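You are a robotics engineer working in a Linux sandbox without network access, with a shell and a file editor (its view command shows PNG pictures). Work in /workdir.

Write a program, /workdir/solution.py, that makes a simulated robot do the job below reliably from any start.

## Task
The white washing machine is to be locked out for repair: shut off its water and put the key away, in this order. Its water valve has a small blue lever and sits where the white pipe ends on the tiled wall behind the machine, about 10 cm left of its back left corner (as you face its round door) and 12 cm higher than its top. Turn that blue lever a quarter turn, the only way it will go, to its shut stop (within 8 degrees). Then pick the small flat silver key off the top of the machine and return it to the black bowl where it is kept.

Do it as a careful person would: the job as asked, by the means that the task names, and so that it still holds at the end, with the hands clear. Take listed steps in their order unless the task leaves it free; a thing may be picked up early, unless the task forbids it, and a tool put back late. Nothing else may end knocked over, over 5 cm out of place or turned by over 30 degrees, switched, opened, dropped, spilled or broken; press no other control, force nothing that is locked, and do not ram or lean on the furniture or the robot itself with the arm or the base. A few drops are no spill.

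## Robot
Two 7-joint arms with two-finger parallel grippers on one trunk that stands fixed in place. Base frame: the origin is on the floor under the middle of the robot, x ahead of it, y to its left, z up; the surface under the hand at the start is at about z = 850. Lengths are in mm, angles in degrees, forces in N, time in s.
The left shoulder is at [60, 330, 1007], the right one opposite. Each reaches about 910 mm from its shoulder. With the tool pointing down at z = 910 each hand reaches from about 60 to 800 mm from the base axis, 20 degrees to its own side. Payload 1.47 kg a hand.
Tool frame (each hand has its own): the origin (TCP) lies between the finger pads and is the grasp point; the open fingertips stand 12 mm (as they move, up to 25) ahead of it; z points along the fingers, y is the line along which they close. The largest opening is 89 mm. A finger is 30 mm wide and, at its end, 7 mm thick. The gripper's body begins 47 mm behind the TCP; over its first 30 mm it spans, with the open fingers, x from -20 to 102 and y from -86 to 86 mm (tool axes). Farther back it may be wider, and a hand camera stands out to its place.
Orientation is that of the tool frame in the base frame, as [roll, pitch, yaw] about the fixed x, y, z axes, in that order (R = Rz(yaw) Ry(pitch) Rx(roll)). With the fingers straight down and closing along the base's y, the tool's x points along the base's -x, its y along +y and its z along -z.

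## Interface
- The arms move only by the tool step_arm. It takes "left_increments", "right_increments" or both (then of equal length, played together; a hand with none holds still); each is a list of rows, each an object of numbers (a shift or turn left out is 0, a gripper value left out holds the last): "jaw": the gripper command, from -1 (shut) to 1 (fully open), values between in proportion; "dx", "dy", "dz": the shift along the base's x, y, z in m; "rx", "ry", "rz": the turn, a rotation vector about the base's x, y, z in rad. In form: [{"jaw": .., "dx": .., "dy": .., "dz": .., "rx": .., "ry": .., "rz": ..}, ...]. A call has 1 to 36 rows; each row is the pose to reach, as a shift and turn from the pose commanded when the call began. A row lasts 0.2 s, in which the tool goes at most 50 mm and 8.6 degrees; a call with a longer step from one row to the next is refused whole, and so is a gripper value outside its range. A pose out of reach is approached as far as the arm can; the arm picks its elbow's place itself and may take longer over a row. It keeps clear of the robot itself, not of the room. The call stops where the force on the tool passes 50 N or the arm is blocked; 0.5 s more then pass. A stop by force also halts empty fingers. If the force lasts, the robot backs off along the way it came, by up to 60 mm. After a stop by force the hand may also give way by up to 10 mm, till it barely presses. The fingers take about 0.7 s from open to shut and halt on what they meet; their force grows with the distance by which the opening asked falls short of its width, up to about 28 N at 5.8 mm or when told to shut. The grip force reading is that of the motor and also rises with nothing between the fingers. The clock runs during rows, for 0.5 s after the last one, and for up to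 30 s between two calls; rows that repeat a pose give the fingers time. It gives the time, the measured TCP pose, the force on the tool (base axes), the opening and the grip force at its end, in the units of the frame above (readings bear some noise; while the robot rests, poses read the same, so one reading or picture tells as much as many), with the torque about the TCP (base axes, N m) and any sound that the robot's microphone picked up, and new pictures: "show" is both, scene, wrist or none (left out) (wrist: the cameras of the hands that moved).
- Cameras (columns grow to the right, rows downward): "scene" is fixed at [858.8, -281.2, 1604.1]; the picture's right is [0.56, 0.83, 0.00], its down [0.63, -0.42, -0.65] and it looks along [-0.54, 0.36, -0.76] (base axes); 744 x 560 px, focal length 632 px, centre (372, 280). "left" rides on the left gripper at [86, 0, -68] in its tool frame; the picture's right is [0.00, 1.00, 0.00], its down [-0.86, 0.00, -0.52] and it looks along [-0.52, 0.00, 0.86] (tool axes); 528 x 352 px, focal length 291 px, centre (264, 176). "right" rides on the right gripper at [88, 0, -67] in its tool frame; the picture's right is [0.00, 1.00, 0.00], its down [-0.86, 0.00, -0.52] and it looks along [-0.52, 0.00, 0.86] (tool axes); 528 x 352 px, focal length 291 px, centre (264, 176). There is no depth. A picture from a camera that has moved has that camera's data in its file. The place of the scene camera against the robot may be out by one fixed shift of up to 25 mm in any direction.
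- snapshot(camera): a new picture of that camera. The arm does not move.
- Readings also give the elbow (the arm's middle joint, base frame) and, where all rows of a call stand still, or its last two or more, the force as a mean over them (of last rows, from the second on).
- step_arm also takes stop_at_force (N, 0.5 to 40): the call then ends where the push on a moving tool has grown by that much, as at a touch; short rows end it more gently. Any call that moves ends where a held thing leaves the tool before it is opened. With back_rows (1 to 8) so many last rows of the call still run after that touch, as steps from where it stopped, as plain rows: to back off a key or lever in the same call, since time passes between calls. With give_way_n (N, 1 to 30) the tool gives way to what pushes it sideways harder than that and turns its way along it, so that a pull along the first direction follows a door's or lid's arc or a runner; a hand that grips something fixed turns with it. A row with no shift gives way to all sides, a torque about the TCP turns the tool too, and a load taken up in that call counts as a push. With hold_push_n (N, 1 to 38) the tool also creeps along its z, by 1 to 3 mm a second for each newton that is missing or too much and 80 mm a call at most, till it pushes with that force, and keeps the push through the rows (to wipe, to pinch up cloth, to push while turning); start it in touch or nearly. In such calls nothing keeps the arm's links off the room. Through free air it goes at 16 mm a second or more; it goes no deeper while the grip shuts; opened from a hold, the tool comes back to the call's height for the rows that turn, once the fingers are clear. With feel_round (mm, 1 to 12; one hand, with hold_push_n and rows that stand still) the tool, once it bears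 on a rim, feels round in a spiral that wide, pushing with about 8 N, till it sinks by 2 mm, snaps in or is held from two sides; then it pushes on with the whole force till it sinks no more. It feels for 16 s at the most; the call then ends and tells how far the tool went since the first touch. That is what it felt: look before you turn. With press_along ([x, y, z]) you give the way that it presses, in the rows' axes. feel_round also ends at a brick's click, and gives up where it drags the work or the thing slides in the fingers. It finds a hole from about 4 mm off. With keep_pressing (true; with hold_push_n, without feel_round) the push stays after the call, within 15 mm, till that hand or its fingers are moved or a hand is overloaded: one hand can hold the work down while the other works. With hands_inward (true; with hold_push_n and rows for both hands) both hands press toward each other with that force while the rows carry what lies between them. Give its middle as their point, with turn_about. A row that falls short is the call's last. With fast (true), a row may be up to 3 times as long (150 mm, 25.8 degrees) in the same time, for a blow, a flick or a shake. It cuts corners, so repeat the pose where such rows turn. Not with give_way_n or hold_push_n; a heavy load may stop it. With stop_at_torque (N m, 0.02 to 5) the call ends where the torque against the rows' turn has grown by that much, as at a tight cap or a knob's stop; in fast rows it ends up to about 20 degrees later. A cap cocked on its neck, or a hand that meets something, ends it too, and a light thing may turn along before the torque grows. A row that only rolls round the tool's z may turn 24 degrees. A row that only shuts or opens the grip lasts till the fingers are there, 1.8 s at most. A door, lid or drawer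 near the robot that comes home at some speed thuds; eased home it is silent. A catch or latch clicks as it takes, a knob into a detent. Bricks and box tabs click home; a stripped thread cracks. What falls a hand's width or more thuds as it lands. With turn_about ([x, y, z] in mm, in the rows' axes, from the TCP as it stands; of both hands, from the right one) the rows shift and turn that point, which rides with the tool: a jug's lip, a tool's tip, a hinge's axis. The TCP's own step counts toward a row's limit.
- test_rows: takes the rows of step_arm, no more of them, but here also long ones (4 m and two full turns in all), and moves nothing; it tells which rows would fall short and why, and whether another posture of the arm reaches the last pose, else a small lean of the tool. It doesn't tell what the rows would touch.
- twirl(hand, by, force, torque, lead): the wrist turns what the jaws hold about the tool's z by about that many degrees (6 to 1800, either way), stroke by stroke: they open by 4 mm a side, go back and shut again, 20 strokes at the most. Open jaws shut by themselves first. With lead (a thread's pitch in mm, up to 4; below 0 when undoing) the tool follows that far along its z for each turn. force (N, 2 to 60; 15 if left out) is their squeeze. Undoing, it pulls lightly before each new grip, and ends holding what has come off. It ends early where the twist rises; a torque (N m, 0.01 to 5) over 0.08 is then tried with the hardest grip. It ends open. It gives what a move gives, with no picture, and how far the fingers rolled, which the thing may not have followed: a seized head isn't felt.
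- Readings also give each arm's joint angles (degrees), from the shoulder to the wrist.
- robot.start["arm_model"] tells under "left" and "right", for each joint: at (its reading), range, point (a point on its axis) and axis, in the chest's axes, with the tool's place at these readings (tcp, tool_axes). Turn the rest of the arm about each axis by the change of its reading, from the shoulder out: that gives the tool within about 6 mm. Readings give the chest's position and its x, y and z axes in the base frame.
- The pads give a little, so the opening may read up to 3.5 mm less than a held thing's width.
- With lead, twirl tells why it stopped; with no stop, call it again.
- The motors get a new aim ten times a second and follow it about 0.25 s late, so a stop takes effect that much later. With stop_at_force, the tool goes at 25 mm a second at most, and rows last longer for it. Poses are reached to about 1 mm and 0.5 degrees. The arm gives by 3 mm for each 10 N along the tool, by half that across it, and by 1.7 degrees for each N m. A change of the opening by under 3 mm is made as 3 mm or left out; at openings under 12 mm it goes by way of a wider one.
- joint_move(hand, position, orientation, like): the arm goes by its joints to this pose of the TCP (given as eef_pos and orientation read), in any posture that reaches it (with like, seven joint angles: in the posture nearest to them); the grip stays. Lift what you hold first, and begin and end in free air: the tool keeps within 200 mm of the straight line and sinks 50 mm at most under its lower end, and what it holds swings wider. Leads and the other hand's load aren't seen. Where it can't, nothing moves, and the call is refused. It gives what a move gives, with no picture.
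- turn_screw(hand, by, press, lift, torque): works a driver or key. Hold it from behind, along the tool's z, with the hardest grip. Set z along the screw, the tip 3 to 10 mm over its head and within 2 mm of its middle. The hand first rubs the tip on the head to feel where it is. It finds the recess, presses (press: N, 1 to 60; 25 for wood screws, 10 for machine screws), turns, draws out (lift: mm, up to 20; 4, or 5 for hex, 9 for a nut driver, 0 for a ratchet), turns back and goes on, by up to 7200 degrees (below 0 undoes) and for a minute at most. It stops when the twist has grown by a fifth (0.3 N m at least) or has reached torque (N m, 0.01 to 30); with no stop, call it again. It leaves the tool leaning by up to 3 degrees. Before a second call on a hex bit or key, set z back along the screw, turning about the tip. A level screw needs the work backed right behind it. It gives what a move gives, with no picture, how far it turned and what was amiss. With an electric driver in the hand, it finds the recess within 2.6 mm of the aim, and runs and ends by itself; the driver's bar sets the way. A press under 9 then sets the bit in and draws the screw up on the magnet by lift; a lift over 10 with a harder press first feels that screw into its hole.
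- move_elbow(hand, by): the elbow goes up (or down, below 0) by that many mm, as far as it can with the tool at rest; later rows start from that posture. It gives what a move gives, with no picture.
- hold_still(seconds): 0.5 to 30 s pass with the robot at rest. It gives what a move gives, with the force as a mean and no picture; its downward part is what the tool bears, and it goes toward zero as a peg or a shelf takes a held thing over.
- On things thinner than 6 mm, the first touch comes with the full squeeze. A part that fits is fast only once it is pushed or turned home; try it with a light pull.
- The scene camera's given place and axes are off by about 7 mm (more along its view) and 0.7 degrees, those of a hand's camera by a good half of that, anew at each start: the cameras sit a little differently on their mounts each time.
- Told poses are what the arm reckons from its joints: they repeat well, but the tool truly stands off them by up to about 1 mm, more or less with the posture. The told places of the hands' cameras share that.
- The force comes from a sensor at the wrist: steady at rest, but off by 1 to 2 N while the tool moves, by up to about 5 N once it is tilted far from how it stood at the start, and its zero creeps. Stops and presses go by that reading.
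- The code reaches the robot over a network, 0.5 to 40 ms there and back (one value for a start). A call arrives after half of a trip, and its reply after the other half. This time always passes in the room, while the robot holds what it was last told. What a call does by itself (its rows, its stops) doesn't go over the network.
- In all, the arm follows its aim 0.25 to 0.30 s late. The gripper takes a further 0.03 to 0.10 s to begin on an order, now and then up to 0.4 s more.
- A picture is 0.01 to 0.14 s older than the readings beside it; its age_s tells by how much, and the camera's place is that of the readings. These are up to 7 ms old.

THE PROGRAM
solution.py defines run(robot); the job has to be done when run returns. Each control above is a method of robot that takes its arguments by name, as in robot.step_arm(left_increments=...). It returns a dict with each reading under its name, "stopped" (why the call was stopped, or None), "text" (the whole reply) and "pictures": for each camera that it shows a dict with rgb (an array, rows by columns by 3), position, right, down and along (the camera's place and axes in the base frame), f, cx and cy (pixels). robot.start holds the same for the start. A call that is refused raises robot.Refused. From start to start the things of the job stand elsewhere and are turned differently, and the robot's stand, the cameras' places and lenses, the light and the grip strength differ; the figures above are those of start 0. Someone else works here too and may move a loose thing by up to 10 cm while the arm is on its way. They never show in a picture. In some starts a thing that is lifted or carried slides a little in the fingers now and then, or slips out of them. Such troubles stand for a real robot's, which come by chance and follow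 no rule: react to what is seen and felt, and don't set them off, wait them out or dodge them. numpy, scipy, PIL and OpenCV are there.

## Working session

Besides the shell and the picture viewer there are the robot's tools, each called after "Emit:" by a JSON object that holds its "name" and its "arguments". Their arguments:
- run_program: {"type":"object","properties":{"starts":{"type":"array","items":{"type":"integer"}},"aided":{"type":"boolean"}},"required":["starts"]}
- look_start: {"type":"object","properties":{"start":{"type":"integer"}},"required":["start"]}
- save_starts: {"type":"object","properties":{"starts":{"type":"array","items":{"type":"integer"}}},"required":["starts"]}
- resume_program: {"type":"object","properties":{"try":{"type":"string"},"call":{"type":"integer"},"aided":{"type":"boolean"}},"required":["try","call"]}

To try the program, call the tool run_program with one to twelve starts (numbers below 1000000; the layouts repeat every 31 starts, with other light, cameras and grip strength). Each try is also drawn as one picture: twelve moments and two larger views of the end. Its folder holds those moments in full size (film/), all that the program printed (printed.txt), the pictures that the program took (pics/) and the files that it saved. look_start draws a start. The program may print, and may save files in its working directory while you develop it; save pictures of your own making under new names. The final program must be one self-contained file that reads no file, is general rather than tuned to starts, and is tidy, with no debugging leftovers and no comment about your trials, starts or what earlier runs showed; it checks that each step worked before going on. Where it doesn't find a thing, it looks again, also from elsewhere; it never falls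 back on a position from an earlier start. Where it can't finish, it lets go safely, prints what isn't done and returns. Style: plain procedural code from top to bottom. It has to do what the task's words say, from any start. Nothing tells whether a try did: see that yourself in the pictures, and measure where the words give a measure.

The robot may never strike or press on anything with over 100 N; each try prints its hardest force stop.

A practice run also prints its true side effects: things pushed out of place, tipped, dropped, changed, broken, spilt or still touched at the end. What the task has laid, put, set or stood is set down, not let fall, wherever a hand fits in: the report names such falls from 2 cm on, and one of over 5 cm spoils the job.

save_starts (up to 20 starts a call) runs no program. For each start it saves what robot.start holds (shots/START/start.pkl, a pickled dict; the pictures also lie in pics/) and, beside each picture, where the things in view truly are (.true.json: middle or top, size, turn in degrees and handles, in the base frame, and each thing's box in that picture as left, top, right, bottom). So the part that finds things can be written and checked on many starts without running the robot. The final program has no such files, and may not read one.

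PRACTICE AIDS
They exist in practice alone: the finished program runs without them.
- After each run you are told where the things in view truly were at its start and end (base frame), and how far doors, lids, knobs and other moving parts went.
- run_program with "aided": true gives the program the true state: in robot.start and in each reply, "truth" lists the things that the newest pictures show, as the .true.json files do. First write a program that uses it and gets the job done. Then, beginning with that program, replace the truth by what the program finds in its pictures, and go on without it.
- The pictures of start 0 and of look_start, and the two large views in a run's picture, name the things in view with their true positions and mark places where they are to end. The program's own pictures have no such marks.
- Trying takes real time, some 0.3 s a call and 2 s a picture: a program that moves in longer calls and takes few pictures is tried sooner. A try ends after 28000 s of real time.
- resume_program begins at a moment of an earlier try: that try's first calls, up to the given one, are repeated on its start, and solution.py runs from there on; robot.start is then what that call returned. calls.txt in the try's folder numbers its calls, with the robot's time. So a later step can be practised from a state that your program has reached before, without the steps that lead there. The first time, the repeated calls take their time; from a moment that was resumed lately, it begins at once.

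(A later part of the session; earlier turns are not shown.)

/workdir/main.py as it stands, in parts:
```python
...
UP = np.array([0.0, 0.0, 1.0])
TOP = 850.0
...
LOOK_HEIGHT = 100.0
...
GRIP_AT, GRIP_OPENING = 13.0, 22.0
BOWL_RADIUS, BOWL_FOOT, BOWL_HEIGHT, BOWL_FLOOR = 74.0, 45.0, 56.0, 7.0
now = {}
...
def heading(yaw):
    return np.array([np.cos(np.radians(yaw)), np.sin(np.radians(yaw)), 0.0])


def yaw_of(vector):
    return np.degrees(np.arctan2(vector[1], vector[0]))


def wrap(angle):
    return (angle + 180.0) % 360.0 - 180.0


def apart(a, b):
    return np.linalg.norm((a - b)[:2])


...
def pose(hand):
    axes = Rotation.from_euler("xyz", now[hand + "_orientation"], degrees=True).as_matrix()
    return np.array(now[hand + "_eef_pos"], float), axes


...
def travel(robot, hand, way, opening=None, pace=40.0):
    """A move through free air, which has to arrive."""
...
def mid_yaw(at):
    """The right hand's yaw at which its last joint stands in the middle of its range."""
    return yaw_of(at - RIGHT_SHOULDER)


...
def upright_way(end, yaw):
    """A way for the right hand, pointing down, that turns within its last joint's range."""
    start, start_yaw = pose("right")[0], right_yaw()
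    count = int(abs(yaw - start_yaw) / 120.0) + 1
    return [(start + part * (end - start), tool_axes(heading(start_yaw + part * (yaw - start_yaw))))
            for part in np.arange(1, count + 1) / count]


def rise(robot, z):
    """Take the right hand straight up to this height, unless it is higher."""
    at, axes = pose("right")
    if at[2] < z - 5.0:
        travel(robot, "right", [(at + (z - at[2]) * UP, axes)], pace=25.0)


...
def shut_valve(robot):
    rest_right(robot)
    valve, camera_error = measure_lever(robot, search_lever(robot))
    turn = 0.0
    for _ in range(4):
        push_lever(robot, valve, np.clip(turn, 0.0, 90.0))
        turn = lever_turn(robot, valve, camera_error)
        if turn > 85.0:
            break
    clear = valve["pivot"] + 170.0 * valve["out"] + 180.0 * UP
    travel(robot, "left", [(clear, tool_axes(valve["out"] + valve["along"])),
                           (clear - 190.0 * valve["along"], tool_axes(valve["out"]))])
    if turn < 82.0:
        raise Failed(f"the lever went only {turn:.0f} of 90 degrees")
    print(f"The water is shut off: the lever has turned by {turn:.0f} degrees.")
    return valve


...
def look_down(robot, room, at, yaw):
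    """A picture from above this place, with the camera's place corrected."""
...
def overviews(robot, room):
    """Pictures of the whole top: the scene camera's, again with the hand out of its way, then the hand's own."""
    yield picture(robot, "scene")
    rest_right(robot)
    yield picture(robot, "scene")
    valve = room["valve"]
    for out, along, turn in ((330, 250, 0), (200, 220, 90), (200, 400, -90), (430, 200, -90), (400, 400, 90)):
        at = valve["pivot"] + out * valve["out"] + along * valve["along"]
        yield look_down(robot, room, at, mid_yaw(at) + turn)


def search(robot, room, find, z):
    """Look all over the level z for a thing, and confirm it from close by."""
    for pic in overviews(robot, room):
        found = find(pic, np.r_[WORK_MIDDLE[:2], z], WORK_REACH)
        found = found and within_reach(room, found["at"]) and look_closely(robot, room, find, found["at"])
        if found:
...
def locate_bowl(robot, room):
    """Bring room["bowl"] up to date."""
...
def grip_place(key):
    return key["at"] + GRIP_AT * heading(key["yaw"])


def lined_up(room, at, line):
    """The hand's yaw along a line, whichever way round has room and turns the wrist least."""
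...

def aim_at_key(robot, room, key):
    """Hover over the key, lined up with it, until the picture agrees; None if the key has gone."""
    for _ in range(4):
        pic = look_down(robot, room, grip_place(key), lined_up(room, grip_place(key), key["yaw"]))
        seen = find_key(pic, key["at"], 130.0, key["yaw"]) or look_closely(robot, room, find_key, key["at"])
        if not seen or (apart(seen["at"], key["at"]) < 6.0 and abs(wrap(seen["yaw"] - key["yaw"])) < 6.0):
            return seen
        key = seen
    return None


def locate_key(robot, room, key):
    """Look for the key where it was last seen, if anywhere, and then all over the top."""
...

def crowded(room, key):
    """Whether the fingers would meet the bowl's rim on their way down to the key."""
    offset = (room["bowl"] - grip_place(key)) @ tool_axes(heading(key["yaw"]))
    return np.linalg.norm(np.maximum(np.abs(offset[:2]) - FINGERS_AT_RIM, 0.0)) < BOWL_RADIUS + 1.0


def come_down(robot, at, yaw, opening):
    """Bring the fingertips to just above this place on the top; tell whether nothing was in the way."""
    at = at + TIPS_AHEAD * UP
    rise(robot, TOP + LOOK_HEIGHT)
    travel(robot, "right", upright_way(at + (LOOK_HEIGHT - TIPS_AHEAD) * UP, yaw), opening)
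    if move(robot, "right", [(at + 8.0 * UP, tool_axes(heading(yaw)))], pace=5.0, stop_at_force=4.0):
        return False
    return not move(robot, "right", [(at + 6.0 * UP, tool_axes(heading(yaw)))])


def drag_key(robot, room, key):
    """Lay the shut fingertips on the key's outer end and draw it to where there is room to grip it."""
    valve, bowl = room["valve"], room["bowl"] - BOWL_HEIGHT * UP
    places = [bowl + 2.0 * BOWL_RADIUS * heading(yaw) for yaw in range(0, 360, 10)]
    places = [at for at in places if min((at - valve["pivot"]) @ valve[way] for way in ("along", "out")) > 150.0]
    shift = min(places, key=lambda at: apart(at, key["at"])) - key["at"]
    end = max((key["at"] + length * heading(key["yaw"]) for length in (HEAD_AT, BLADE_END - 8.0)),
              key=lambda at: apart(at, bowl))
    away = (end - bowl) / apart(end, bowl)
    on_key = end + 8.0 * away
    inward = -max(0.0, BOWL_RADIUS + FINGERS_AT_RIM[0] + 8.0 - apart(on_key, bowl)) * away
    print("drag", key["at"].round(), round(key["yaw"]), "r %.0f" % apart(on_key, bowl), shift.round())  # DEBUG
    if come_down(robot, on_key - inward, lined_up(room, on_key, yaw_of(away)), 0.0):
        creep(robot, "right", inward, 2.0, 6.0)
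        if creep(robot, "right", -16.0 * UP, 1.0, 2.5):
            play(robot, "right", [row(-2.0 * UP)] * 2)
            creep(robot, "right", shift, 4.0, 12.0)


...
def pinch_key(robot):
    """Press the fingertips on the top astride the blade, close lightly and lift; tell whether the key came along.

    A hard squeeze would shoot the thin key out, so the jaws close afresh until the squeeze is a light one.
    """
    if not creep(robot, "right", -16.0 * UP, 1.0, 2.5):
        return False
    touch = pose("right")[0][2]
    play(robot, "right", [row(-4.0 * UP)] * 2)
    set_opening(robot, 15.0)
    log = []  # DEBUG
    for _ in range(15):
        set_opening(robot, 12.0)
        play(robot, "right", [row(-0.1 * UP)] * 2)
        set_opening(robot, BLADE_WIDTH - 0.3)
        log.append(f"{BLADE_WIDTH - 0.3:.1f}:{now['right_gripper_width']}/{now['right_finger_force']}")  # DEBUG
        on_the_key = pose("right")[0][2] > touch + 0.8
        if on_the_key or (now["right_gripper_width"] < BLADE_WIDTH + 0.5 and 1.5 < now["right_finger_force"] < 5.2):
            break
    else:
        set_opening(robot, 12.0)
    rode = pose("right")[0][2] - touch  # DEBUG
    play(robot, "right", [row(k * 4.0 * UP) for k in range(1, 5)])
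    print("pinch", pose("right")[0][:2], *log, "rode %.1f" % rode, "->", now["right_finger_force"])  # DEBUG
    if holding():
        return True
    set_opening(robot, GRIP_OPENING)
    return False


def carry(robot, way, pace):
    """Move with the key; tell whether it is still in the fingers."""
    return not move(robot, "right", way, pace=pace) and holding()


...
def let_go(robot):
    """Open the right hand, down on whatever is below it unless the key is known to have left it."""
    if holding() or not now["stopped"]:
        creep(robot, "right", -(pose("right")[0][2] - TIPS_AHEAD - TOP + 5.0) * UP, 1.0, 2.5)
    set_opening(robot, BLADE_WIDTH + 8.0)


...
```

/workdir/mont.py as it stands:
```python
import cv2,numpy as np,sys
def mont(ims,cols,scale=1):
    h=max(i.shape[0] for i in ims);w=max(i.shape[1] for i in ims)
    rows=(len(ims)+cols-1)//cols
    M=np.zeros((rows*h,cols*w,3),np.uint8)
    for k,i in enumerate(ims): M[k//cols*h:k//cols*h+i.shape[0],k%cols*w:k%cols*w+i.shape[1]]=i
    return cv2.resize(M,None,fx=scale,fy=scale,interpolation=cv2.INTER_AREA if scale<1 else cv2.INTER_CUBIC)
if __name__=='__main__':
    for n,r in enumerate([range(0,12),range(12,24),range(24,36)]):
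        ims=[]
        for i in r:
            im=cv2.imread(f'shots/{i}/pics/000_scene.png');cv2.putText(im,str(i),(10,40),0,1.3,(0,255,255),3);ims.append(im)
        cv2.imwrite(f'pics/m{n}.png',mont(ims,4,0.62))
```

```bash
cd /workdir && sed -i 's/1.5 < now\["right_finger_force"\] < 5.2/1.8 < now["right_finger_force"] < 6.0/' main.py && cat > h_drag.py <<'E'


def HOOK(robot, room):
    """put the key close to the bowl"""
    key = None
    while True:
        key = locate_key(robot, room, key)
        come_down(robot, grip_place(key), lined_up(room, grip_place(key), key["yaw"]), GRIP_OPENING)
        if pinch_key(robot):
            break
    pick = int(round(key["at"][0] / 25.0))
    rel, r0, r1 = {18: (90, 125, 78), 17: (90, 125, 58), 15: (0, 125, 82), 16: (45, 130, 72)}.get(pick, (70, 130, 66))
    at, axes = pose("right")
    bowl = room["bowl"] - BOWL_HEIGHT * UP
    d = (key["at"] - bowl) / apart(key["at"], bowl)
    yaw = lined_up(room, bowl + r0 * d, yaw_of(d) + rel)
    ahead = np.sign(axes[:, 0] @ heading(key["yaw"]))
    target = bowl + r0 * d + ahead * GRIP_AT * heading(yaw)
    carry(robot, upright_way(np.r_[(target + 30 * d)[:2], at[2]], yaw), 20.0)
    carry(robot, upright_way(np.r_[target[:2], at[2]], yaw), 20.0)
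    let_go(robot)
    rise(robot, TOP + LOOK_HEIGHT)
    y = lined_up(room, bowl, yaw_of(d))
    travel(robot, "right", upright_way(bowl + 100 * UP, y), GRIP_OPENING)
    travel(robot, "right", upright_way(bowl + 43 * UP, y), pace=15.0)
    travel(robot, "right", upright_way(bowl + 43 * UP + (36 + r0 - r1) * d, y), pace=4.0)
    travel(robot, "right", upright_way(bowl + 43 * UP + (r0 - r1) * d, y), pace=10.0)
    locate_bowl(robot, room)
    now.update(robot.snapshot(camera="scene"))
    T = {t["name"]: t for t in now["truth"]}
    k, b = np.array(T["door key"]["centre"]), np.array(T["black bowl"]["centre"])
    print("SET", rel, r1, "key", k, T["door key"]["yaw"], "bowl", b, "r %.0f" % apart(k, b))
E
cat main.py h_drag.py > solution.py
```

```text
(no output)
```

Emit:
{"name": "run_program", "arguments": {"starts": [15,23,12,29,3], "aided": true}}

```text
start 15: the program ran to its end; ended at 170 s after 115 calls; force stops 0; side effects: none; picture: runs/021_start15/film.png
truly, at the start (base frame, mm): washer water lever middle [542.0, 229.0, 970.0], turned to 90.0 degrees (shut 0.0, open 90.0); door key middle [454.0, -138.0, 851.0], turned 116.0 degrees; black bowl middle [612.0, -25.0, 878.0], turned -45.0 degrees; washing machine soap drawer middle [363.0, -216.0, 770.0], slid to 0.0 (shut 0.0, open 200.0)
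truly, at the end (base frame, mm): washer water lever middle [498.0, 229.0, 970.0], turned to -0.0 degrees (shut 0.0, open 90.0); door key middle [573.0, -48.0, 858.0], turned -53.0 degrees; black bowl middle [575.0, -50.0, 878.0], turned -43.0 degrees; washing machine soap drawer middle [363.0, -216.0, 770.0], slid to 0.0 (shut 0.0, open 200.0)
truly, parts that move: washer water lever turns from 0 (shut) to 90 (open) degrees: 90 at the start, -0 to 90 on the way, -0 at the end; washing machine soap drawer slides from 0 (shut) to 200 (open) mm: 0 at the start, 0 to 0 on the way, 0 at the end; washing machine program dial turns from 0 (shut) to 315 (open) degrees: 0 at the start, 0 to 0 on the way, 0 at the end
lever 3 [519.2 250.9 972.9 -45.3] rms 0.44
The water is shut off: the lever has turned by 89 degrees.
calib [610.2 -24.1  -8.    2.9] res 1.1
pinch [ 451.7 -127.3] 7.7:8.0/7.8 7.7:8.0/16.0 7.7:8.0/1.1 7.7:8.4/0.5 7.7:8.0/3.4 rode -0.2 -> 2.8
SET 90 78 key [ 511. -100.  851.] -53.0 bowl [575. -50. 878.] r 81
drag [509. -97. 850.] 309 r 93 [-47. -45.   0.]
pinch [ 471.3 -150.7] 7.7:8.0/2.4 rode -0.1 -> 1.7
The key lies in the bowl.

start 23: the program ran to its end; ended at 197 s after 121 calls; force stops 0; side effects: black bowl was pushed out of place; picture: runs/021_start23/film.png
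truly, at the start (base frame, mm): washer water lever middle [542.0, 229.0, 970.0], turned to 90.0 degrees (shut 0.0, open 90.0); door key middle [428.0, -175.0, 851.0], turned -144.0 degrees; black bowl middle [508.0, -23.0, 878.0], turned 46.0 degrees; washing machine soap drawer middle [363.0, -216.0, 770.0], slid to 0.0 (shut 0.0, open 200.0)
truly, at the end (base frame, mm): washer water lever middle [498.0, 229.0, 970.0], turned to -0.0 degrees (shut 0.0, open 90.0); door key middle [450.0, -132.0, 851.0], turned 151.0 degrees; black bowl middle [480.0, -81.0, 878.0], turned 42.0 degrees; washing machine soap drawer middle [363.0, -216.0, 770.0], slid to 0.0 (shut 0.0, open 200.0); washing machine program dial middle [426.0, -408.0, 776.0], turned to 0.0 degrees (shut 0.0, open 315.0); round wooden board middle [625.0, -350.0, 858.0], turned -15.0 degrees
truly, parts that move: washer water lever turns from 0 (shut) to 90 (open) degrees: 90 at the start, -0 to 90 on the way, -0 at the end; washing machine soap drawer slides from 0 (shut) to 200 (open) mm: 0 at the start, 0 to 0 on the way, 0 at the end; washing machine program dial turns from 0 (shut) to 315 (open) degrees: 0 at the start, 0 to 0 on the way, 0 at the end
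lever 3 [519.6 250.5 971.7 -45.1] rms 0.34
The water is shut off: the lever has turned by 89 degrees.
calib [511.3 -22.8   0.6  -1. ] res 2.2
calib [511.1 -23.5   0.3  -0.9] res 1.7
pinch [ 417.  -183.1] 7.7:8.0/14.8 7.7:8.0/4.0 rode -0.2 -> 3.1
SET 90 58 key [ 450. -132.  851.] 151.0 bowl [480. -81. 878.] r 59
Not done: the key is not put away (the key was not found).

start 12: the program ran to its end; ended at 254 s after 166 calls; force stops 0; side effects: none; picture: runs/021_start12/film.png
truly, at the start (base frame, mm): washer water lever middle [542.0, 229.0, 970.0], turned to 90.0 degrees (shut 0.0, open 90.0); door key middle [375.0, -146.0, 851.0], turned -74.0 degrees; black bowl middle [612.0, -25.0, 878.0], turned -45.0 degrees; washing machine soap drawer middle [363.0, -216.0, 770.0], slid to 0.0 (shut 0.0, open 200.0)
truly, at the end (base frame, mm): washer water lever middle [498.0, 229.0, 970.0], turned to -0.0 degrees (shut 0.0, open 90.0); door key middle [501.0, -80.0, 851.0], turned -152.0 degrees; black bowl middle [576.0, -43.0, 878.0], turned -45.0 degrees; washing machine soap drawer middle [363.0, -216.0, 770.0], slid to 0.0 (shut 0.0, open 200.0); washing machine program dial middle [426.0, -408.0, 776.0], turned to 0.0 degrees (shut 0.0, open 315.0); round wooden board middle [624.0, -350.0, 858.0], turned -15.0 degrees
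truly, parts that move: washer water lever turns from 0 (shut) to 90 (open) degrees: 90 at the start, -0 to 90 on the way, -0 at the end; washing machine soap drawer slides from 0 (shut) to 200 (open) mm: 0 at the start, 0 to 0 on the way, 0 at the end; washing machine program dial turns from 0 (shut) to 315 (open) degrees: 0 at the start, 0 to 0 on the way, 0 at the end
lever 3 [520.  250.2 972.1 -45.7] rms 0.44
The water is shut off: the lever has turned by 88 degrees.
calib [612.3 -23.6  -2.8   0.6] res 0.6
pinch [ 380.8 -158.3] 7.7:8.0/9.6 7.7:8.0/1.8 7.7:10.5/0.1 7.7:8.0/7.7 7.7:8.0/8.2 7.7:8.0/15.4 7.7:8.0/7.1 7.7:8.0/7.1 7.7:8.0/6.9 7.7:8.0/7.9 7.7:8.0/15.0 7.7:8.0/6.8 7.7:8.8/0.0 7.7:8.0/12.4 7.7:8.0/7.6 rode 0.1 -> 0.1
pinch [ 381.8 -156. ] 7.7:8.0/1.1 7.7:8.0/5.5 rode -0.2 -> 5.4
SET 0 82 key [501. -80. 851.] -152.0 bowl [576. -43. 878.] r 84
Not done: the key is not put away (the key was not found).

start 29: the program ran to its end; ended at 183 s after 116 calls; force stops 0; side effects: black bowl was pushed out of place; picture: runs/021_start29/film.png
truly, at the start (base frame, mm): washer water lever middle [542.0, 229.0, 970.0], turned to 90.0 degrees (shut 0.0, open 90.0); door key middle [401.0, -197.0, 851.0], turned 141.0 degrees; black bowl middle [476.0, -29.0, 878.0], turned 56.0 degrees
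truly, at the end (base frame, mm): washer water lever middle [498.0, 229.0, 970.0], turned to -0.0 degrees (shut 0.0, open 90.0); door key middle [422.0, -144.0, 851.0], turned -70.0 degrees; black bowl middle [453.0, -77.0, 878.0], turned 57.0 degrees; washing machine soap drawer middle [363.0, -216.0, 770.0], slid to 0.0 (shut 0.0, open 200.0); washing machine program dial middle [426.0, -408.0, 776.0], turned to 0.0 degrees (shut 0.0, open 315.0); round wooden board middle [625.0, -350.0, 858.0], turned -15.0 degrees
truly, parts that move: washer water lever turns from 0 (shut) to 90 (open) degrees: 90 at the start, -0 to 90 on the way, -0 at the end; washing machine soap drawer slides from 0 (shut) to 200 (open) mm: 0 at the start, 0 to 0 on the way, 0 at the end; washing machine program dial turns from 0 (shut) to 315 (open) degrees: 0 at the start, 0 to 0 on the way, 0 at the end
lever 3 [520.6 248.3 976.2 -45.6] rms 0.49
The water is shut off: the lever has turned by 89 degrees.
calib [477.7 -28.2   4.3  -3.8] res 1.6
pinch [ 389.5 -187.7] 7.7:8.1/8.3 7.7:8.1/16.8 7.7:8.1/7.4 7.7:8.1/1.3 7.7:8.1/3.9 rode -0.2 -> 4.1
SET 45 72 key [ 422. -144.  851.] -70.0 bowl [453. -77. 878.] r 74
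Not done: the key is not put away (the key was not found).

start 3: the program ran to its end; ended at 182 s after 116 calls; force stops 0; side effects: black bowl was pushed out of place; picture: runs/021_start3/film.png
truly, at the start (base frame, mm): washer water lever middle [542.0, 229.0, 970.0], turned to 90.0 degrees (shut 0.0, open 90.0); door key middle [333.0, -185.0, 851.0], turned -81.0 degrees; black bowl middle [563.0, 55.0, 878.0], turned 128.0 degrees
truly, at the end (base frame, mm): washer water lever middle [498.0, 229.0, 970.0], turned to -0.0 degrees (shut 0.0, open 90.0); door key middle [474.0, -42.0, 851.0], turned -64.0 degrees; black bowl middle [523.0, 10.0, 878.0], turned 126.0 degrees; washing machine soap drawer middle [363.0, -216.0, 770.0], slid to 0.0 (shut 0.0, open 200.0); washing machine program dial middle [426.0, -408.0, 776.0], turned to 0.0 degrees (shut 0.0, open 315.0); round wooden board middle [624.0, -350.0, 858.0], turned -15.0 degrees
truly, parts that move: washer water lever turns from 0 (shut) to 90 (open) degrees: 90 at the start, -0 to 90 on the way, -0 at the end; washing machine program dial turns from 0 (shut) to 315 (open) degrees: 0 at the start, 0 to 0 on the way, 0 at the end; washing machine soap drawer slides from 0 (shut) to 200 (open) mm: 0 at the start, 0 to 0 on the way, 0 at the end
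lever 3 [518.4 250.2 970.8 -44.8] rms 0.42
The water is shut off: the lever has turned by 90 degrees.
calib [562.8  53.1  -8.4   4.1] res 1.3
pinch [ 338.2 -198.8] 7.7:8.0/7.2 7.7:8.4/0.0 7.7:8.4/0.5 7.7:8.0/3.1 rode -0.4 -> 3.2
SET 70 66 key [474. -42. 851.] -64.0 bowl [523.  10. 878.] r 71
Not done: the key is not put away (the key was not found).
```

```bash
cd /workdir && cat v.py; for s in 23 12 29 3; do echo == $s; ls runs/021_start$s/pics | grep png | tail -26 | head -12 | tr '\n' ' '; grep "key?" runs/021_start$s/log.txt | tail -22 | head -9 | tr '\n' ' '; echo; done
```

```text
import sys,glob,cv2,os
from mont import mont
d=sys.argv[1]; pat=sys.argv[2] if len(sys.argv)>2 else '*'
cols=int(sys.argv[3]) if len(sys.argv)>3 else 3
sc=float(sys.argv[4]) if len(sys.argv)>4 else 1
fs=sorted(f for p in pat.split(',') for f in glob.glob(f'{d}/pics/{p}.png'))
ims=[]
for f in fs:
    im=cv2.imread(f);cv2.putText(im,os.path.basename(f)[:-4],(5,18),0,.6,(0,255,255),2);ims.append(im)
cv2.imwrite('pics/v.png',mont(ims,cols,sc))
== 23
083_scene.png 084_scene.png 086_scene.png 088_right.png 091_right.png 094_right.png 096_right.png 100_right.png 101_scene.png 103_scene.png 105_right.png 107_right.png key? 0.36 [ 811.1 -223.2  148.6] 850.0 key? 0.40 [497.6  32.9 311.4] 850.0 key? 0.31 [348.1 113.4 272.2] 850.0 key? 0.27 [ 726.3 -462.3  159.1] 850.0 key? 0.33 [ -6.3 -26.  179.8] 850.0 key? 0.41 [ 261.8 -193.    49.9] 850.0 key? 0.31 [ 215.7 -299.2  216.8] 850.0 key? 0.32 [ 808.5 -220.6  151.2] 850.0 key? 0.38 [497.5  32.4 312.2] 850.0 
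== 12
039_right.png 109_right.png 139_right.png 141_right.png 142_scene.png 143_scene.png 145_scene.png 147_right.png 149_right.png 153_right.png 155_right.png 159_right.png key? 0.74 [ 378.2 -143.7  286.6] 850.0 key? 0.38 [385.  157.9 205.2] 850.0 key? 0.33 [679.6  62.8 133.2] 850.0 key? 0.23 [  27.3 -120.6  178.4] 850.0 key? 0.33 [679.5  44.9 127.9] 850.0 key? 0.33 [776.1  71.8  89.2] 850.0 key? 0.31 [ 289.9 -256.2  322.7] 850.0 key? 0.32 [ 722.4 -458.7  161.3] 850.0 key? 0.28 [ 171.6 -353.9  175.5] 850.0 
== 29
033_right.png 035_right.png 078_right.png 082_right.png 083_scene.png 084_scene.png 086_scene.png 088_right.png 091_right.png 095_right.png 097_right.png 101_right.png key? 0.73 [ 400.  -195.   143.6] 850.0 key? 0.35 [553.9  -5.  288.7] 850.0 key? 0.37 [541.2  13.1 304.5] 850.0 key? 0.34 [ 15.1   3.1 179.4] 850.0 key? 0.37 [ 812.1 -220.6  151.1] 850.0 key? 0.33 [782.6  77.5  88.6] 850.0 key? 0.32 [375.7  46.6 104.4] 850.0 key? 0.29 [ 729.8 -459.8  162.5] 850.0 key? 0.32 [721.8 335.7  94.3] 850.0 
== 3
034_right.png 038_right.png 078_right.png 081_right.png 082_scene.png 083_scene.png 085_scene.png 087_right.png 090_right.png 094_right.png 096_right.png 100_right.png key? 0.58 [ 336.2 -186.3  279.2] 850.0 key? 0.30 [634.3  92.5 127.5] 850.0 key? 0.33 [   1.5 -183.9  186.6] 850.0 key? 0.21 [ 451.7 -377.5   86.8] 850.0 key? 0.31 [ 769.3 -213.3  148.1] 850.0 key? 0.32 [800.9 136.9  97. ] 850.0 key? 0.36 [500.2 -35.  346.8] 850.0 key? 0.28 [ 300.3 -331.1  249.8] 850.0 key? 0.32 [589.6 -19.3 236.2] 850.0 
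```

```bash
cd /workdir && python3 - <<'E'
import cv2,numpy as np
from mont import mont
ims=[]
for s,fs in ((23,['086_scene','088_right','091_right']),(12,['145_scene','147_right','149_right']),(29,['086_scene','088_right','091_right']),(3,['085_scene','087_right','090_right'])):
    for f in fs:
        im=cv2.imread(f'runs/021_start{s}/pics/{f}.png')
        if 'scene' in f: im=im[208:,216:]
        ims.append(im)
cv2.imwrite('pics/v.png',mont(ims,3,0.85))
E
```

```text
(no output)
```

View /workdir/pics/v.png

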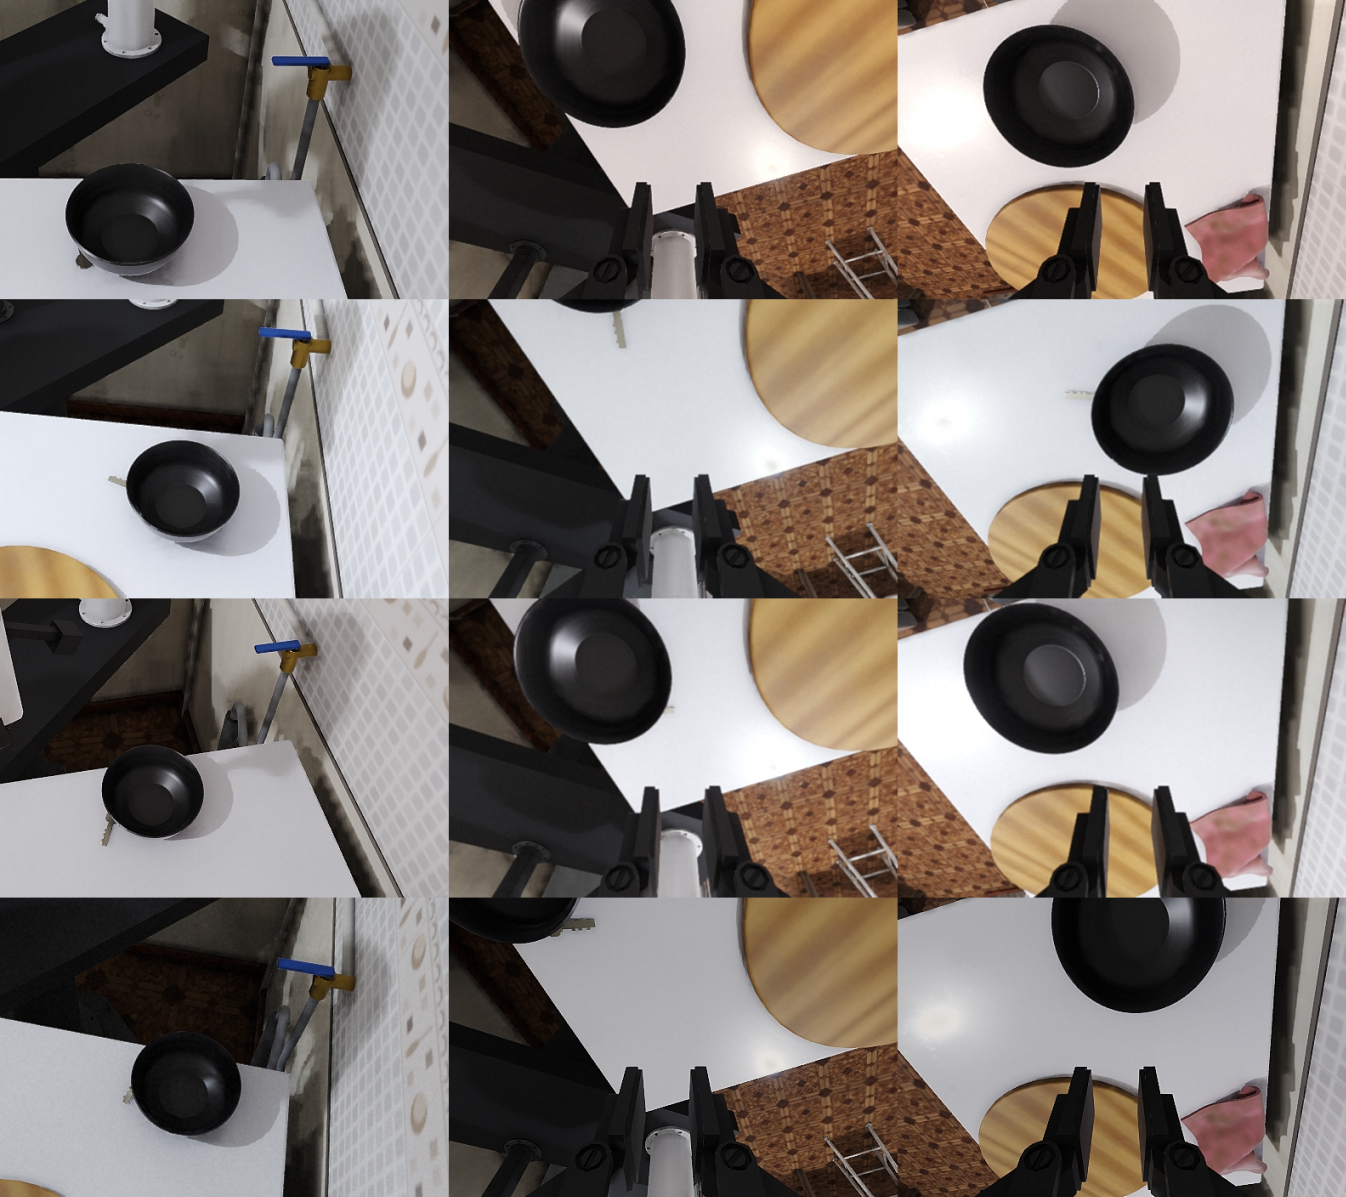

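```bash
cd /workdir && python3 - <<'E'
s=open('main.py').read()
s=s.replace('''    """Pictures of the whole top: the scene camera's, again with the hand out of its way, then the hand's own."""''',
'''    """Pictures of the top: the scene camera's, then the hand's own, and last in under the bowl's rim."""''')
s=s.replace('''        yield look_down(robot, room, at, mid_yaw(at) + turn)

''','''        yield look_down(robot, room, at, mid_yaw(at) + turn)
    if room["bowl"] is not None:
        for turn in (0.0, 55.0, 110.0, -55.0, -110.0):
            yaw = yaw_of(valve["out"]) + turn
            at = room["bowl"] + BOWL_RADIUS * heading(yaw) - BOWL_HEIGHT * UP
            yield look_down(robot, room, at, mid_yaw(at) + wrap(yaw - mid_yaw(at)))

''')
s=s.replace('''    for _ in range(4):
        pic = look_down(robot, room, grip_place(key), lined_up''','''    for _ in range(4):
        if crowded(room, key):
            return key
        pic = look_down(robot, room, grip_place(key), lined_up''')
# move crowded before aim_at_key
a=s.index("def crowded(room, key):"); b=s.index("def come_down(")
c=s[a:b]; s=s[:a]+s[b:]
s=s.replace("def aim_at_key(",c+"def aim_at_key(")
s=s.replace('''            drag_key(robot, room, key)
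            locate_bowl(robot, room)
''','''            drag_key(robot, room, key)
            locate_bowl(robot, room)
            key = None
''')
open('main.py','w').write(s)
E
cat main.py h_drag.py > solution.py; for s in 23 12 29 3; do grep -n snapshot runs/021_start$s/calls.txt | tail -32 | head -3 | tr '\n' ' '; echo; done; python3 -c "
import numpy as np
for b in ((612,-25),(508,-23),(476,-29),(563,55),(449,-68)):
  for t in (0,55,110,-55,-110):
    y=-135+t; at=np.array(b)+74*np.array([np.cos(np.radians(y)),np.sin(np.radians(y))]); m=np.degrees(np.arctan2(at[1]+330,at[0]-60)); print(round((y-m+180)%360-180),end=' ')
  print()
"
```

```text
35:35 52.9 s snapshot 36:36 53.0 s snapshot 38:38 55.0 s snapshot 
18:18 34.6 s snapshot 20:20 35.8 s snapshot 22:22 39.3 s snapshot 
16:16 30.2 s snapshot 18:18 32.3 s snapshot 20:20 33.3 s snapshot 
16:16 29.7 s snapshot 18:18 32.3 s snapshot 20:20 33.3 s snapshot 
-162 -102 -49 136 79 
-168 -107 -53 130 73 
-169 -108 -54 128 71 
-171 -111 -57 127 71 
-167 -105 -52 129 72 
```

Emit:
{"name": "run_program", "arguments": {"starts": [23,12,29,3], "aided": true}}

```text
start 23: the program ran to its end; ended at 241 s after 135 calls; force stops 0; side effects: black bowl was pushed out of place; picture: runs/022_start23/film.png
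truly, at the start (base frame, mm): washer water lever middle [542.0, 229.0, 970.0], turned to 90.0 degrees (shut 0.0, open 90.0); door key middle [428.0, -175.0, 851.0], turned -144.0 degrees; black bowl middle [508.0, -23.0, 878.0], turned 46.0 degrees; washing machine soap drawer middle [363.0, -216.0, 770.0], slid to 0.0 (shut 0.0, open 200.0)
truly, at the end (base frame, mm): washer water lever middle [498.0, 229.0, 970.0], turned to -0.0 degrees (shut 0.0, open 90.0); door key middle [450.0, -132.0, 851.0], turned 151.0 degrees; black bowl middle [481.0, -80.0, 878.0], turned 42.0 degrees; washing machine soap drawer middle [363.0, -216.0, 770.0], slid to 0.0 (shut 0.0, open 200.0); washing machine program dial middle [426.0, -408.0, 776.0], turned to 0.0 degrees (shut 0.0, open 315.0); round wooden board middle [625.0, -350.0, 858.0], turned -15.0 degrees
truly, parts that move: washer water lever turns from 0 (shut) to 90 (open) degrees: 90 at the start, -0 to 90 on the way, -0 at the end; washing machine soap drawer slides from 0 (shut) to 200 (open) mm: 0 at the start, 0 to 0 on the way, 0 at the end; washing machine program dial turns from 0 (shut) to 315 (open) degrees: 0 at the start, 0 to 0 on the way, 0 at the end
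lever 3 [519.5 250.9 970.5 -45.7] rms 0.41
The water is shut off: the lever has turned by 89 degrees.
calib [510.7 -23.8   0.1  -0.9] res 1.8
pinch [ 417.3 -183.7] 7.7:8.0/5.2 rode -0.5 -> 5.6
SET 90 58 key [ 450. -132.  851.] 151.0 bowl [481. -80. 878.] r 61
Not done: the key is not put away (the key was not found).

start 12: the program ran to its end; ended at 316 s after 183 calls; force stops 0; side effects: none; picture: runs/022_start12/film.png
truly, at the start (base frame, mm): washer water lever middle [542.0, 229.0, 970.0], turned to 90.0 degrees (shut 0.0, open 90.0); door key middle [375.0, -146.0, 851.0], turned -74.0 degrees; black bowl middle [612.0, -25.0, 878.0], turned -45.0 degrees; washing machine soap drawer middle [363.0, -216.0, 770.0], slid to 0.0 (shut 0.0, open 200.0)
truly, at the end (base frame, mm): washer water lever middle [498.0, 229.0, 970.0], turned to -0.0 degrees (shut 0.0, open 90.0); door key middle [500.0, -81.0, 851.0], turned -152.0 degrees; black bowl middle [575.0, -45.0, 878.0], turned -46.0 degrees; washing machine soap drawer middle [363.0, -216.0, 770.0], slid to 0.0 (shut 0.0, open 200.0); washing machine program dial middle [426.0, -408.0, 776.0], turned to 0.0 degrees (shut 0.0, open 315.0); round wooden board middle [624.0, -350.0, 858.0], turned -15.0 degrees
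truly, parts that move: washer water lever turns from 0 (shut) to 90 (open) degrees: 90 at the start, -0 to 90 on the way, -0 at the end; washing machine soap drawer slides from 0 (shut) to 200 (open) mm: 0 at the start, 0 to 0 on the way, 0 at the end; washing machine program dial turns from 0 (shut) to 315 (open) degrees: 0 at the start, 0 to 0 on the way, 0 at the end
lever 3 [520.  250.1 972.7 -45.5] rms 0.46
The water is shut off: the lever has turned by 89 degrees.
calib [611.5 -23.8  -3.4   0.5] res 0.5
pinch [ 380.9 -158. ] 7.7:8.0/1.8 7.7:8.0/10.8 7.7:8.0/15.0 7.7:8.0/8.0 7.7:8.0/14.4 7.7:11.5/0.1 7.7:8.0/1.2 7.7:8.0/7.4 7.7:8.0/18.7 7.7:10.5/0.0 7.7:8.0/1.9 rode 0.1 -> 1.5
SET 0 82 key [500. -81. 851.] -152.0 bowl [575. -45. 878.] r 83
Not done: the key is not put away (the key was not found).

start 29: the program ran to its end; ended at 201 s after 125 calls; force stops 0; side effects: black bowl was pushed out of place; picture: runs/022_start29/film.png
truly, at the start (base frame, mm): washer water lever middle [542.0, 229.0, 970.0], turned to 90.0 degrees (shut 0.0, open 90.0); door key middle [401.0, -197.0, 851.0], turned 141.0 degrees; black bowl middle [476.0, -29.0, 878.0], turned 56.0 degrees
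truly, at the end (base frame, mm): washer water lever middle [498.0, 229.0, 970.0], turned to -0.0 degrees (shut 0.0, open 90.0); door key middle [423.0, -144.0, 851.0], turned -69.0 degrees; black bowl middle [452.0, -78.0, 878.0], turned 57.0 degrees; washing machine soap drawer middle [363.0, -216.0, 770.0], slid to 0.0 (shut 0.0, open 200.0); washing machine program dial middle [426.0, -408.0, 776.0], turned to 0.0 degrees (shut 0.0, open 315.0); round wooden board middle [625.0, -350.0, 858.0], turned -15.0 degrees
truly, parts that move: washer water lever turns from 0 (shut) to 90 (open) degrees: 90 at the start, -0 to 90 on the way, -0 at the end; washing machine soap drawer slides from 0 (shut) to 200 (open) mm: 0 at the start, 0 to 0 on the way, 0 at the end; washing machine program dial turns from 0 (shut) to 315 (open) degrees: 0 at the start, 0 to 0 on the way, 0 at the end
lever 3 [519.9 250.  970.1 -46.7] rms 0.45
The water is shut off: the lever has turned by 89 degrees.
calib [476.7 -27.7   4.2  -2.8] res 0.6
pinch [ 391.1 -186.4] 7.7:8.1/7.9 7.7:9.3/0.1 7.7:8.1/8.7 7.7:8.1/7.5 7.7:8.1/10.1 7.7:8.1/16.0 7.7:8.1/11.1 7.7:8.1/8.1 7.7:8.1/7.8 7.7:8.1/5.5 rode -0.3 -> 5.5
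SET 45 72 key [ 423. -144.  851.] -69.0 bowl [452. -78. 878.] r 72
Not done: the key is not put away (the right hand did not get to [ 272. -536.  950.]: stopped in row 9 (right hand): the arm was blocked; the commanded pose is now the measured one).

start 3: the program ran to its end; ended at 163 s after 101 calls; force stops 0; side effects: black bowl was pushed out of place; picture: runs/022_start3/film.png
truly, at the start (base frame, mm): washer water lever middle [542.0, 229.0, 970.0], turned to 90.0 degrees (shut 0.0, open 90.0); door key middle [333.0, -185.0, 851.0], turned -81.0 degrees; black bowl middle [563.0, 55.0, 878.0], turned 128.0 degrees
truly, at the end (base frame, mm): washer water lever middle [498.0, 229.0, 970.0], turned to -0.0 degrees (shut 0.0, open 90.0); door key middle [474.0, -40.0, 851.0], turned -64.0 degrees; black bowl middle [523.0, 10.0, 878.0], turned 127.0 degrees; washing machine soap drawer middle [363.0, -216.0, 770.0], slid to 0.0 (shut 0.0, open 200.0); washing machine program dial middle [426.0, -408.0, 776.0], turned to 0.0 degrees (shut 0.0, open 315.0); round wooden board middle [624.0, -350.0, 858.0], turned -15.0 degrees
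truly, parts that move: washer water lever turns from 0 (shut) to 90 (open) degrees: 90 at the start, -0 to 90 on the way, -0 at the end; washing machine program dial turns from 0 (shut) to 315 (open) degrees: 0 at the start, 0 to 0 on the way, 0 at the end; washing machine soap drawer slides from 0 (shut) to 200 (open) mm: 0 at the start, 0 to 0 on the way, 0 at the end
lever 3 [518.  250.4 970.3 -44.7] rms 0.45
The water is shut off: the lever has turned by 89 degrees.
calib [562.3  54.3  -7.4   3.8] res 1.5
pinch [ 338.2 -198.1] 7.7:8.0/3.1 rode -0.3 -> 2.5
SET 70 66 key [474. -40. 851.] -64.0 bowl [523.  10. 878.] r 70
Not done: the key is not put away (the right hand did not get to [605. 127. 950.]: out of reach).
```

```bash
cd /workdir; for s in 23 12; do echo == $s; grep -v "^ *[0-9]* l " runs/022_start$s/log.txt | grep -v "^[a-z_]*[ :]\(eef\|orie\)" | cut -c1-150 | tail -42 | grep -v elbow | tail -16; done; for s in 29 3; do echo == $s; grep -E "^ +[0-9]+ (r|elbow)|key\?|out of reach" runs/022_start$s/log.txt | cut -c1-190 | tail -16; done
```

```text
== 23
key? 0.37 [790.3  92.4  93.1] 850.0
  211 r 350.7 -192.5 1070.0 F 0.1 -0.1 0.1 w 21.6 0.1 y-65 J 24 -31 1 128 0 82 90 E -36 -371 1286 
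key? 0.37 [533.  326.2  88.7] 850.0
  216 r 514.1 -314.9 1071.4 F 0.0 -0.2 0.0 w 21.6 0.0 y92 J 40 -6 -36 105 -4 80 -87 E 89 -346 1303 
key? 0.30 [ 727.  -461.6  162.3] 850.0
  224 r 427.9 -131.3 949.7 F -0.4 0.2 0.3 w 21.6 0.1 y-126 J 32 -8 -4 129 0 60 154 E 69 -328 1305 
key? 0.30 [636.9 -58.9 241.8] 850.0
  226 r 493.1 -153.5 950.6 F -0.1 -0.1 0.4 w 21.6 0.1 y-81 J 30 1 -8 119 0 60 103 E 112 -308 1299 
key? 0.26 [596.5 -70.4 249.4] 850.0
  228 r 547.6 -111.7 950.1 F 0.1 -0.1 0.1 w 21.6 0.1 y-26 J 33 13 -10 103 3 64 48 E 164 -274 1280 
key? 0.31 [574.8  17.1 138. ] 850.0
  235 r 408.0 -66.7 949.9 F 0.0 -0.1 0.2 w 21.6 0.1 y170 J 33 -5 4 125 0 60 -133 E 81 -312 1303 
key? 0.32 [539.3  44.  330.6] 850.0
  237 r 450.8 -11.7 949.9 F -0.1 -0.1 0.1 w 21.6 0.1 y114 J 34 7 5 111 0 61 -75 E 130 -277 1291 
key? 0.29 [ 418.1 -207.7  114.1] 850.0
  241 r 340.0 -229.9 1156.9 F -0.1 -0.2 0.2 w 21.6 0.1 y114 J 30 -32 -6 114 -4 98 -90 E -32 -389 1284 
== 12
key? 0.39 [777.5  71.8  88.4] 850.0
  282 r 354.0 -193.5 1073.1 F -0.6 0.1 -0.3 w 22.0 0.1 y-66 J 32 -31 -5 128 -3 82 93 E -26 -388 1286 
key? 0.30 [362.    7.4  98.7] 850.0
  288 r 515.4 -315.2 1073.0 F -0.8 -0.1 -0.1 w 22.0 0.1 y92 J 53 -7 -48 105 -5 80 -86 E 91 -354 1302 
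key? 0.30 [ 721.3 -459.5  159.8] 850.0
  296 r 521.7 -95.5 950.3 F 0.0 -0.2 -0.1 w 22.0 0.1 y-126 J 61 12 -37 107 9 63 146 E 138 -255 1284 
key? 0.32 [721.4 -31.2 239.7] 850.0
  300 r 586.1 -116.5 949.3 F -0.3 0.0 -0.6 w 22.0 0.0 y-80 J 49 23 -33 94 13 67 94 E 181 -232 1261 
key? 0.31 [701.1 -33.2 266.4] 850.0
  303 r 641.1 -75.1 950.0 F -0.5 0.1 0.2 w 22.0 0.1 y-26 J 37 36 -20 72 12 74 43 E 238 -217 1217 
key? 0.40 [671.4  52.  133.6] 850.0
  309 r 502.0 -29.9 950.1 F -0.2 0.3 -0.3 w 22.0 0.0 y170 J 26 13 9 103 -3 64 -133 E 162 -270 1280 
key? 0.32 [640.1  77.9 323.4] 850.0
  312 r 544.1 24.2 950.4 F -0.2 0.0 -0.3 w 22.0 0.1 y114 J 33 26 4 85 -2 69 -77 E 205 -231 1247 
key? 0.35 [552.1  65.1 231.9] 850.0
  316 r 340.3 -229.6 1156.6 F -0.6 0.0 -0.2 w 22.0 0.0 y115 J 28 -32 -6 114 -3 97 -91 E -34 -387 1284 
== 29
key? 0.33 [382.  202.7 306.8] 850.0
  172 r 339.8 -231.5 1156.8 F -0.4 0.2 -0.3 w 21.5 0.2 y113 J 40 -33 -13 115 -7 98 -85 E -23 -415 1280 
key? 0.37 [723.  334.8  94.3] 850.0
  175 r 451.2 -157.2 1070.4 F 0.2 -0.4 0.5 w 21.5 0.1 y24 J 26 -10 -2 111 0 79 0 E 61 -331 1305 
key? 0.27 [ 345.6 -113.3  304.2] 850.0
  179 r 526.2 -47.9 1070.0 F 0.0 -0.4 -0.3 w 21.5 0.0 y121 J 28 14 4 83 -1 83 -89 E 164 -271 1279 
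key? 0.35 [ 812.6 -219.5  150.3] 850.0
  186 r 648.1 -177.7 1069.7 F 0.0 -0.1 0.2 w 21.5 0.0 y-75 J 29 31 -25 60 13 92 84 E 239 -255 1232 
key? 0.33 [523.6 -24.9 307.9] 850.0
  189 r 345.0 -190.5 1071.0 F -0.2 0.3 0.1 w 21.5 0.3 y-64 J 45 -33 -14 129 -8 84 98 E -12 -420 1281 
key? 0.31 [ 287.2 -256.6  323. ] 850.0
  195 r 502.9 -315.4 1070.1 F 0.3 0.1 0.8 w 21.5 0.1 y92 J 87 -27 -68 106 -25 86 -68 E 102 -450 1276 
  196 elbow r 502.3 -315.4 1068.9 J 63 -13 -55 107 -10 81 -81 E 82 -380 1300
key? 0.44 [ 272.5 -535.7  268.4] 850.0
  198 r 323.6 -487.3 975.7 F -0.1 -0.1 0.4 w 21.5 0.0 y92 J 32 -54 -48 142 -37 82 -87 E -102 -477 1209 stopped in row 9 (right hand): the arm w
  201 r 340.2 -230.9 1157.6 F 0.0 0.0 0.1 w 21.5 0.1 y92 J 45 -33 -16 114 -9 98 -62 E -14 -424 1279 
== 3
key? 0.33 [594.2 133.8 322. ] 850.0
  150 r 450.7 20.7 950.3 F 0.3 -0.4 0.3 w 22.0 0.1 y170 J 13 13 31 106 -8 63 -123 E 160 -278 1282 
  151 elbow r 450.8 20.9 950.1 J 13 13 31 106 -8 63 -123 E 161 -278 1282
key? 0.43 [592.2 133.7 320.6] 850.0
  152 r 556.8 99.4 950.1 F 0.3 0.5 0.4 w 22.0 0.2 y171 J 25 43 27 62 -18 79 -121 E 261 -208 1189 
  153 elbow r 557.0 98.9 950.4 J 33 41 13 62 -9 78 -126 E 247 -195 1195
key? 0.34 [591.7 138.8 324.8] 850.0
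  156 r 558.0 98.6 950.1 F 0.2 -0.1 0.1 w 22.0 0.0 y111 J 38 40 4 62 -3 77 -69 E 238 -185 1197 
key? 0.41 [593.  136.9 322. ] 850.0
  157 r 564.7 90.5 949.8 F 0.4 0.0 0.1 w 22.0 0.1 y142 J 36 41 7 62 -4 78 -100 E 244 -190 1194 
key? 0.48 [594.7 135.8 320.4] 850.0
  158 r 594.2 117.4 950.1 F 0.4 -0.2 -0.1 w 22.0 0.0 y141 J 39 62 6 24 -5 94 -100 E 278 -148 1096 
right hand out of reach, approached as far as the arm can: row 2 (row 2: the arm is stretched; short by 15.0 mm and 0.0 degrees)
  159 r 594.1 117.4 949.8 F 0.3 -0.1 0.0 w 22.0 0.0 y141 J 39 62 6 24 -5 94 -100 E 278 -148 1096 
right hand out of reach, approached as far as the arm can: row 1 (row 1: the arm is stretched; short by 15.0 mm and 1.0 degrees)
  163 r 340.9 -230.0 1157.0 F 0.5 -0.3 -0.1 w 22.0 0.1 y141 J 25 -32 -3 114 -2 97 -119 E -37 -379 1284 
```

```bash
cd /workdir && python3 - <<'E'
import cv2,numpy as np,glob
from mont import mont
ims=[]
for s in (23,12):
    fs=sorted(glob.glob(f'runs/022_start{s}/pics/*_right.png'))[-5:]
    print(fs)
    for f in (fs[0],fs[1],fs[3]): ims.append(cv2.imread(f))
fs=sorted(glob.glob(f'runs/022_start3/pics/*_right.png'))[-7:]
print(fs)
for f in (fs[0],fs[3],fs[6]): ims.append(cv2.imread(f))
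cv2.imwrite('pics/v.png',mont(ims,3,0.9))
E
cat data.py
```

```text
['runs/022_start23/pics/151_right.png', 'runs/022_start23/pics/153_right.png', 'runs/022_start23/pics/155_right.png', 'runs/022_start23/pics/157_right.png', 'runs/022_start23/pics/160_right.png']
['runs/022_start12/pics/203_right.png', 'runs/022_start12/pics/206_right.png', 'runs/022_start12/pics/208_right.png', 'runs/022_start12/pics/210_right.png', 'runs/022_start12/pics/212_right.png']
['runs/022_start3/pics/103_right.png', 'runs/022_start3/pics/106_right.png', 'runs/022_start3/pics/108_right.png', 'runs/022_start3/pics/112_right.png', 'runs/022_start3/pics/115_right.png', 'runs/022_start3/pics/117_right.png', 'runs/022_start3/pics/119_right.png']
import pickle,json,glob,numpy as np,cv2
def arr(p): return {k:(np.array(v,float) if k in('position','right','down','along') else v) for k,v in p.items()}
def shots(cams=('scene','left','right'),n=40):
    for i in range(n):
        s=pickle.load(open(f'shots/{i}/start.pkl','rb'));T={}
        for c in ('scene','left','right'):
            for t in json.load(open(f'shots/{i}/pics/000_{c}.true.json'))['things']: T.setdefault(t['name'],t)
        for c in cams: yield f'{i}{c[0]}',arr(s['pictures'][c]),T
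def views():
    for s in (0,1,19,21):
        for i in range(9):
            p,r,t=pickle.load(open(f'runs/005_start{s}/a{i}.pkl','rb'))
            yield f'v{s}/{i}',arr(p),{x['name']:x for x in t}
def load(f):
    p=json.load(open(f[:-4]+'.json'));p['rgb']=cv2.imread(f)[...,::-1].copy();return arr(p)
```

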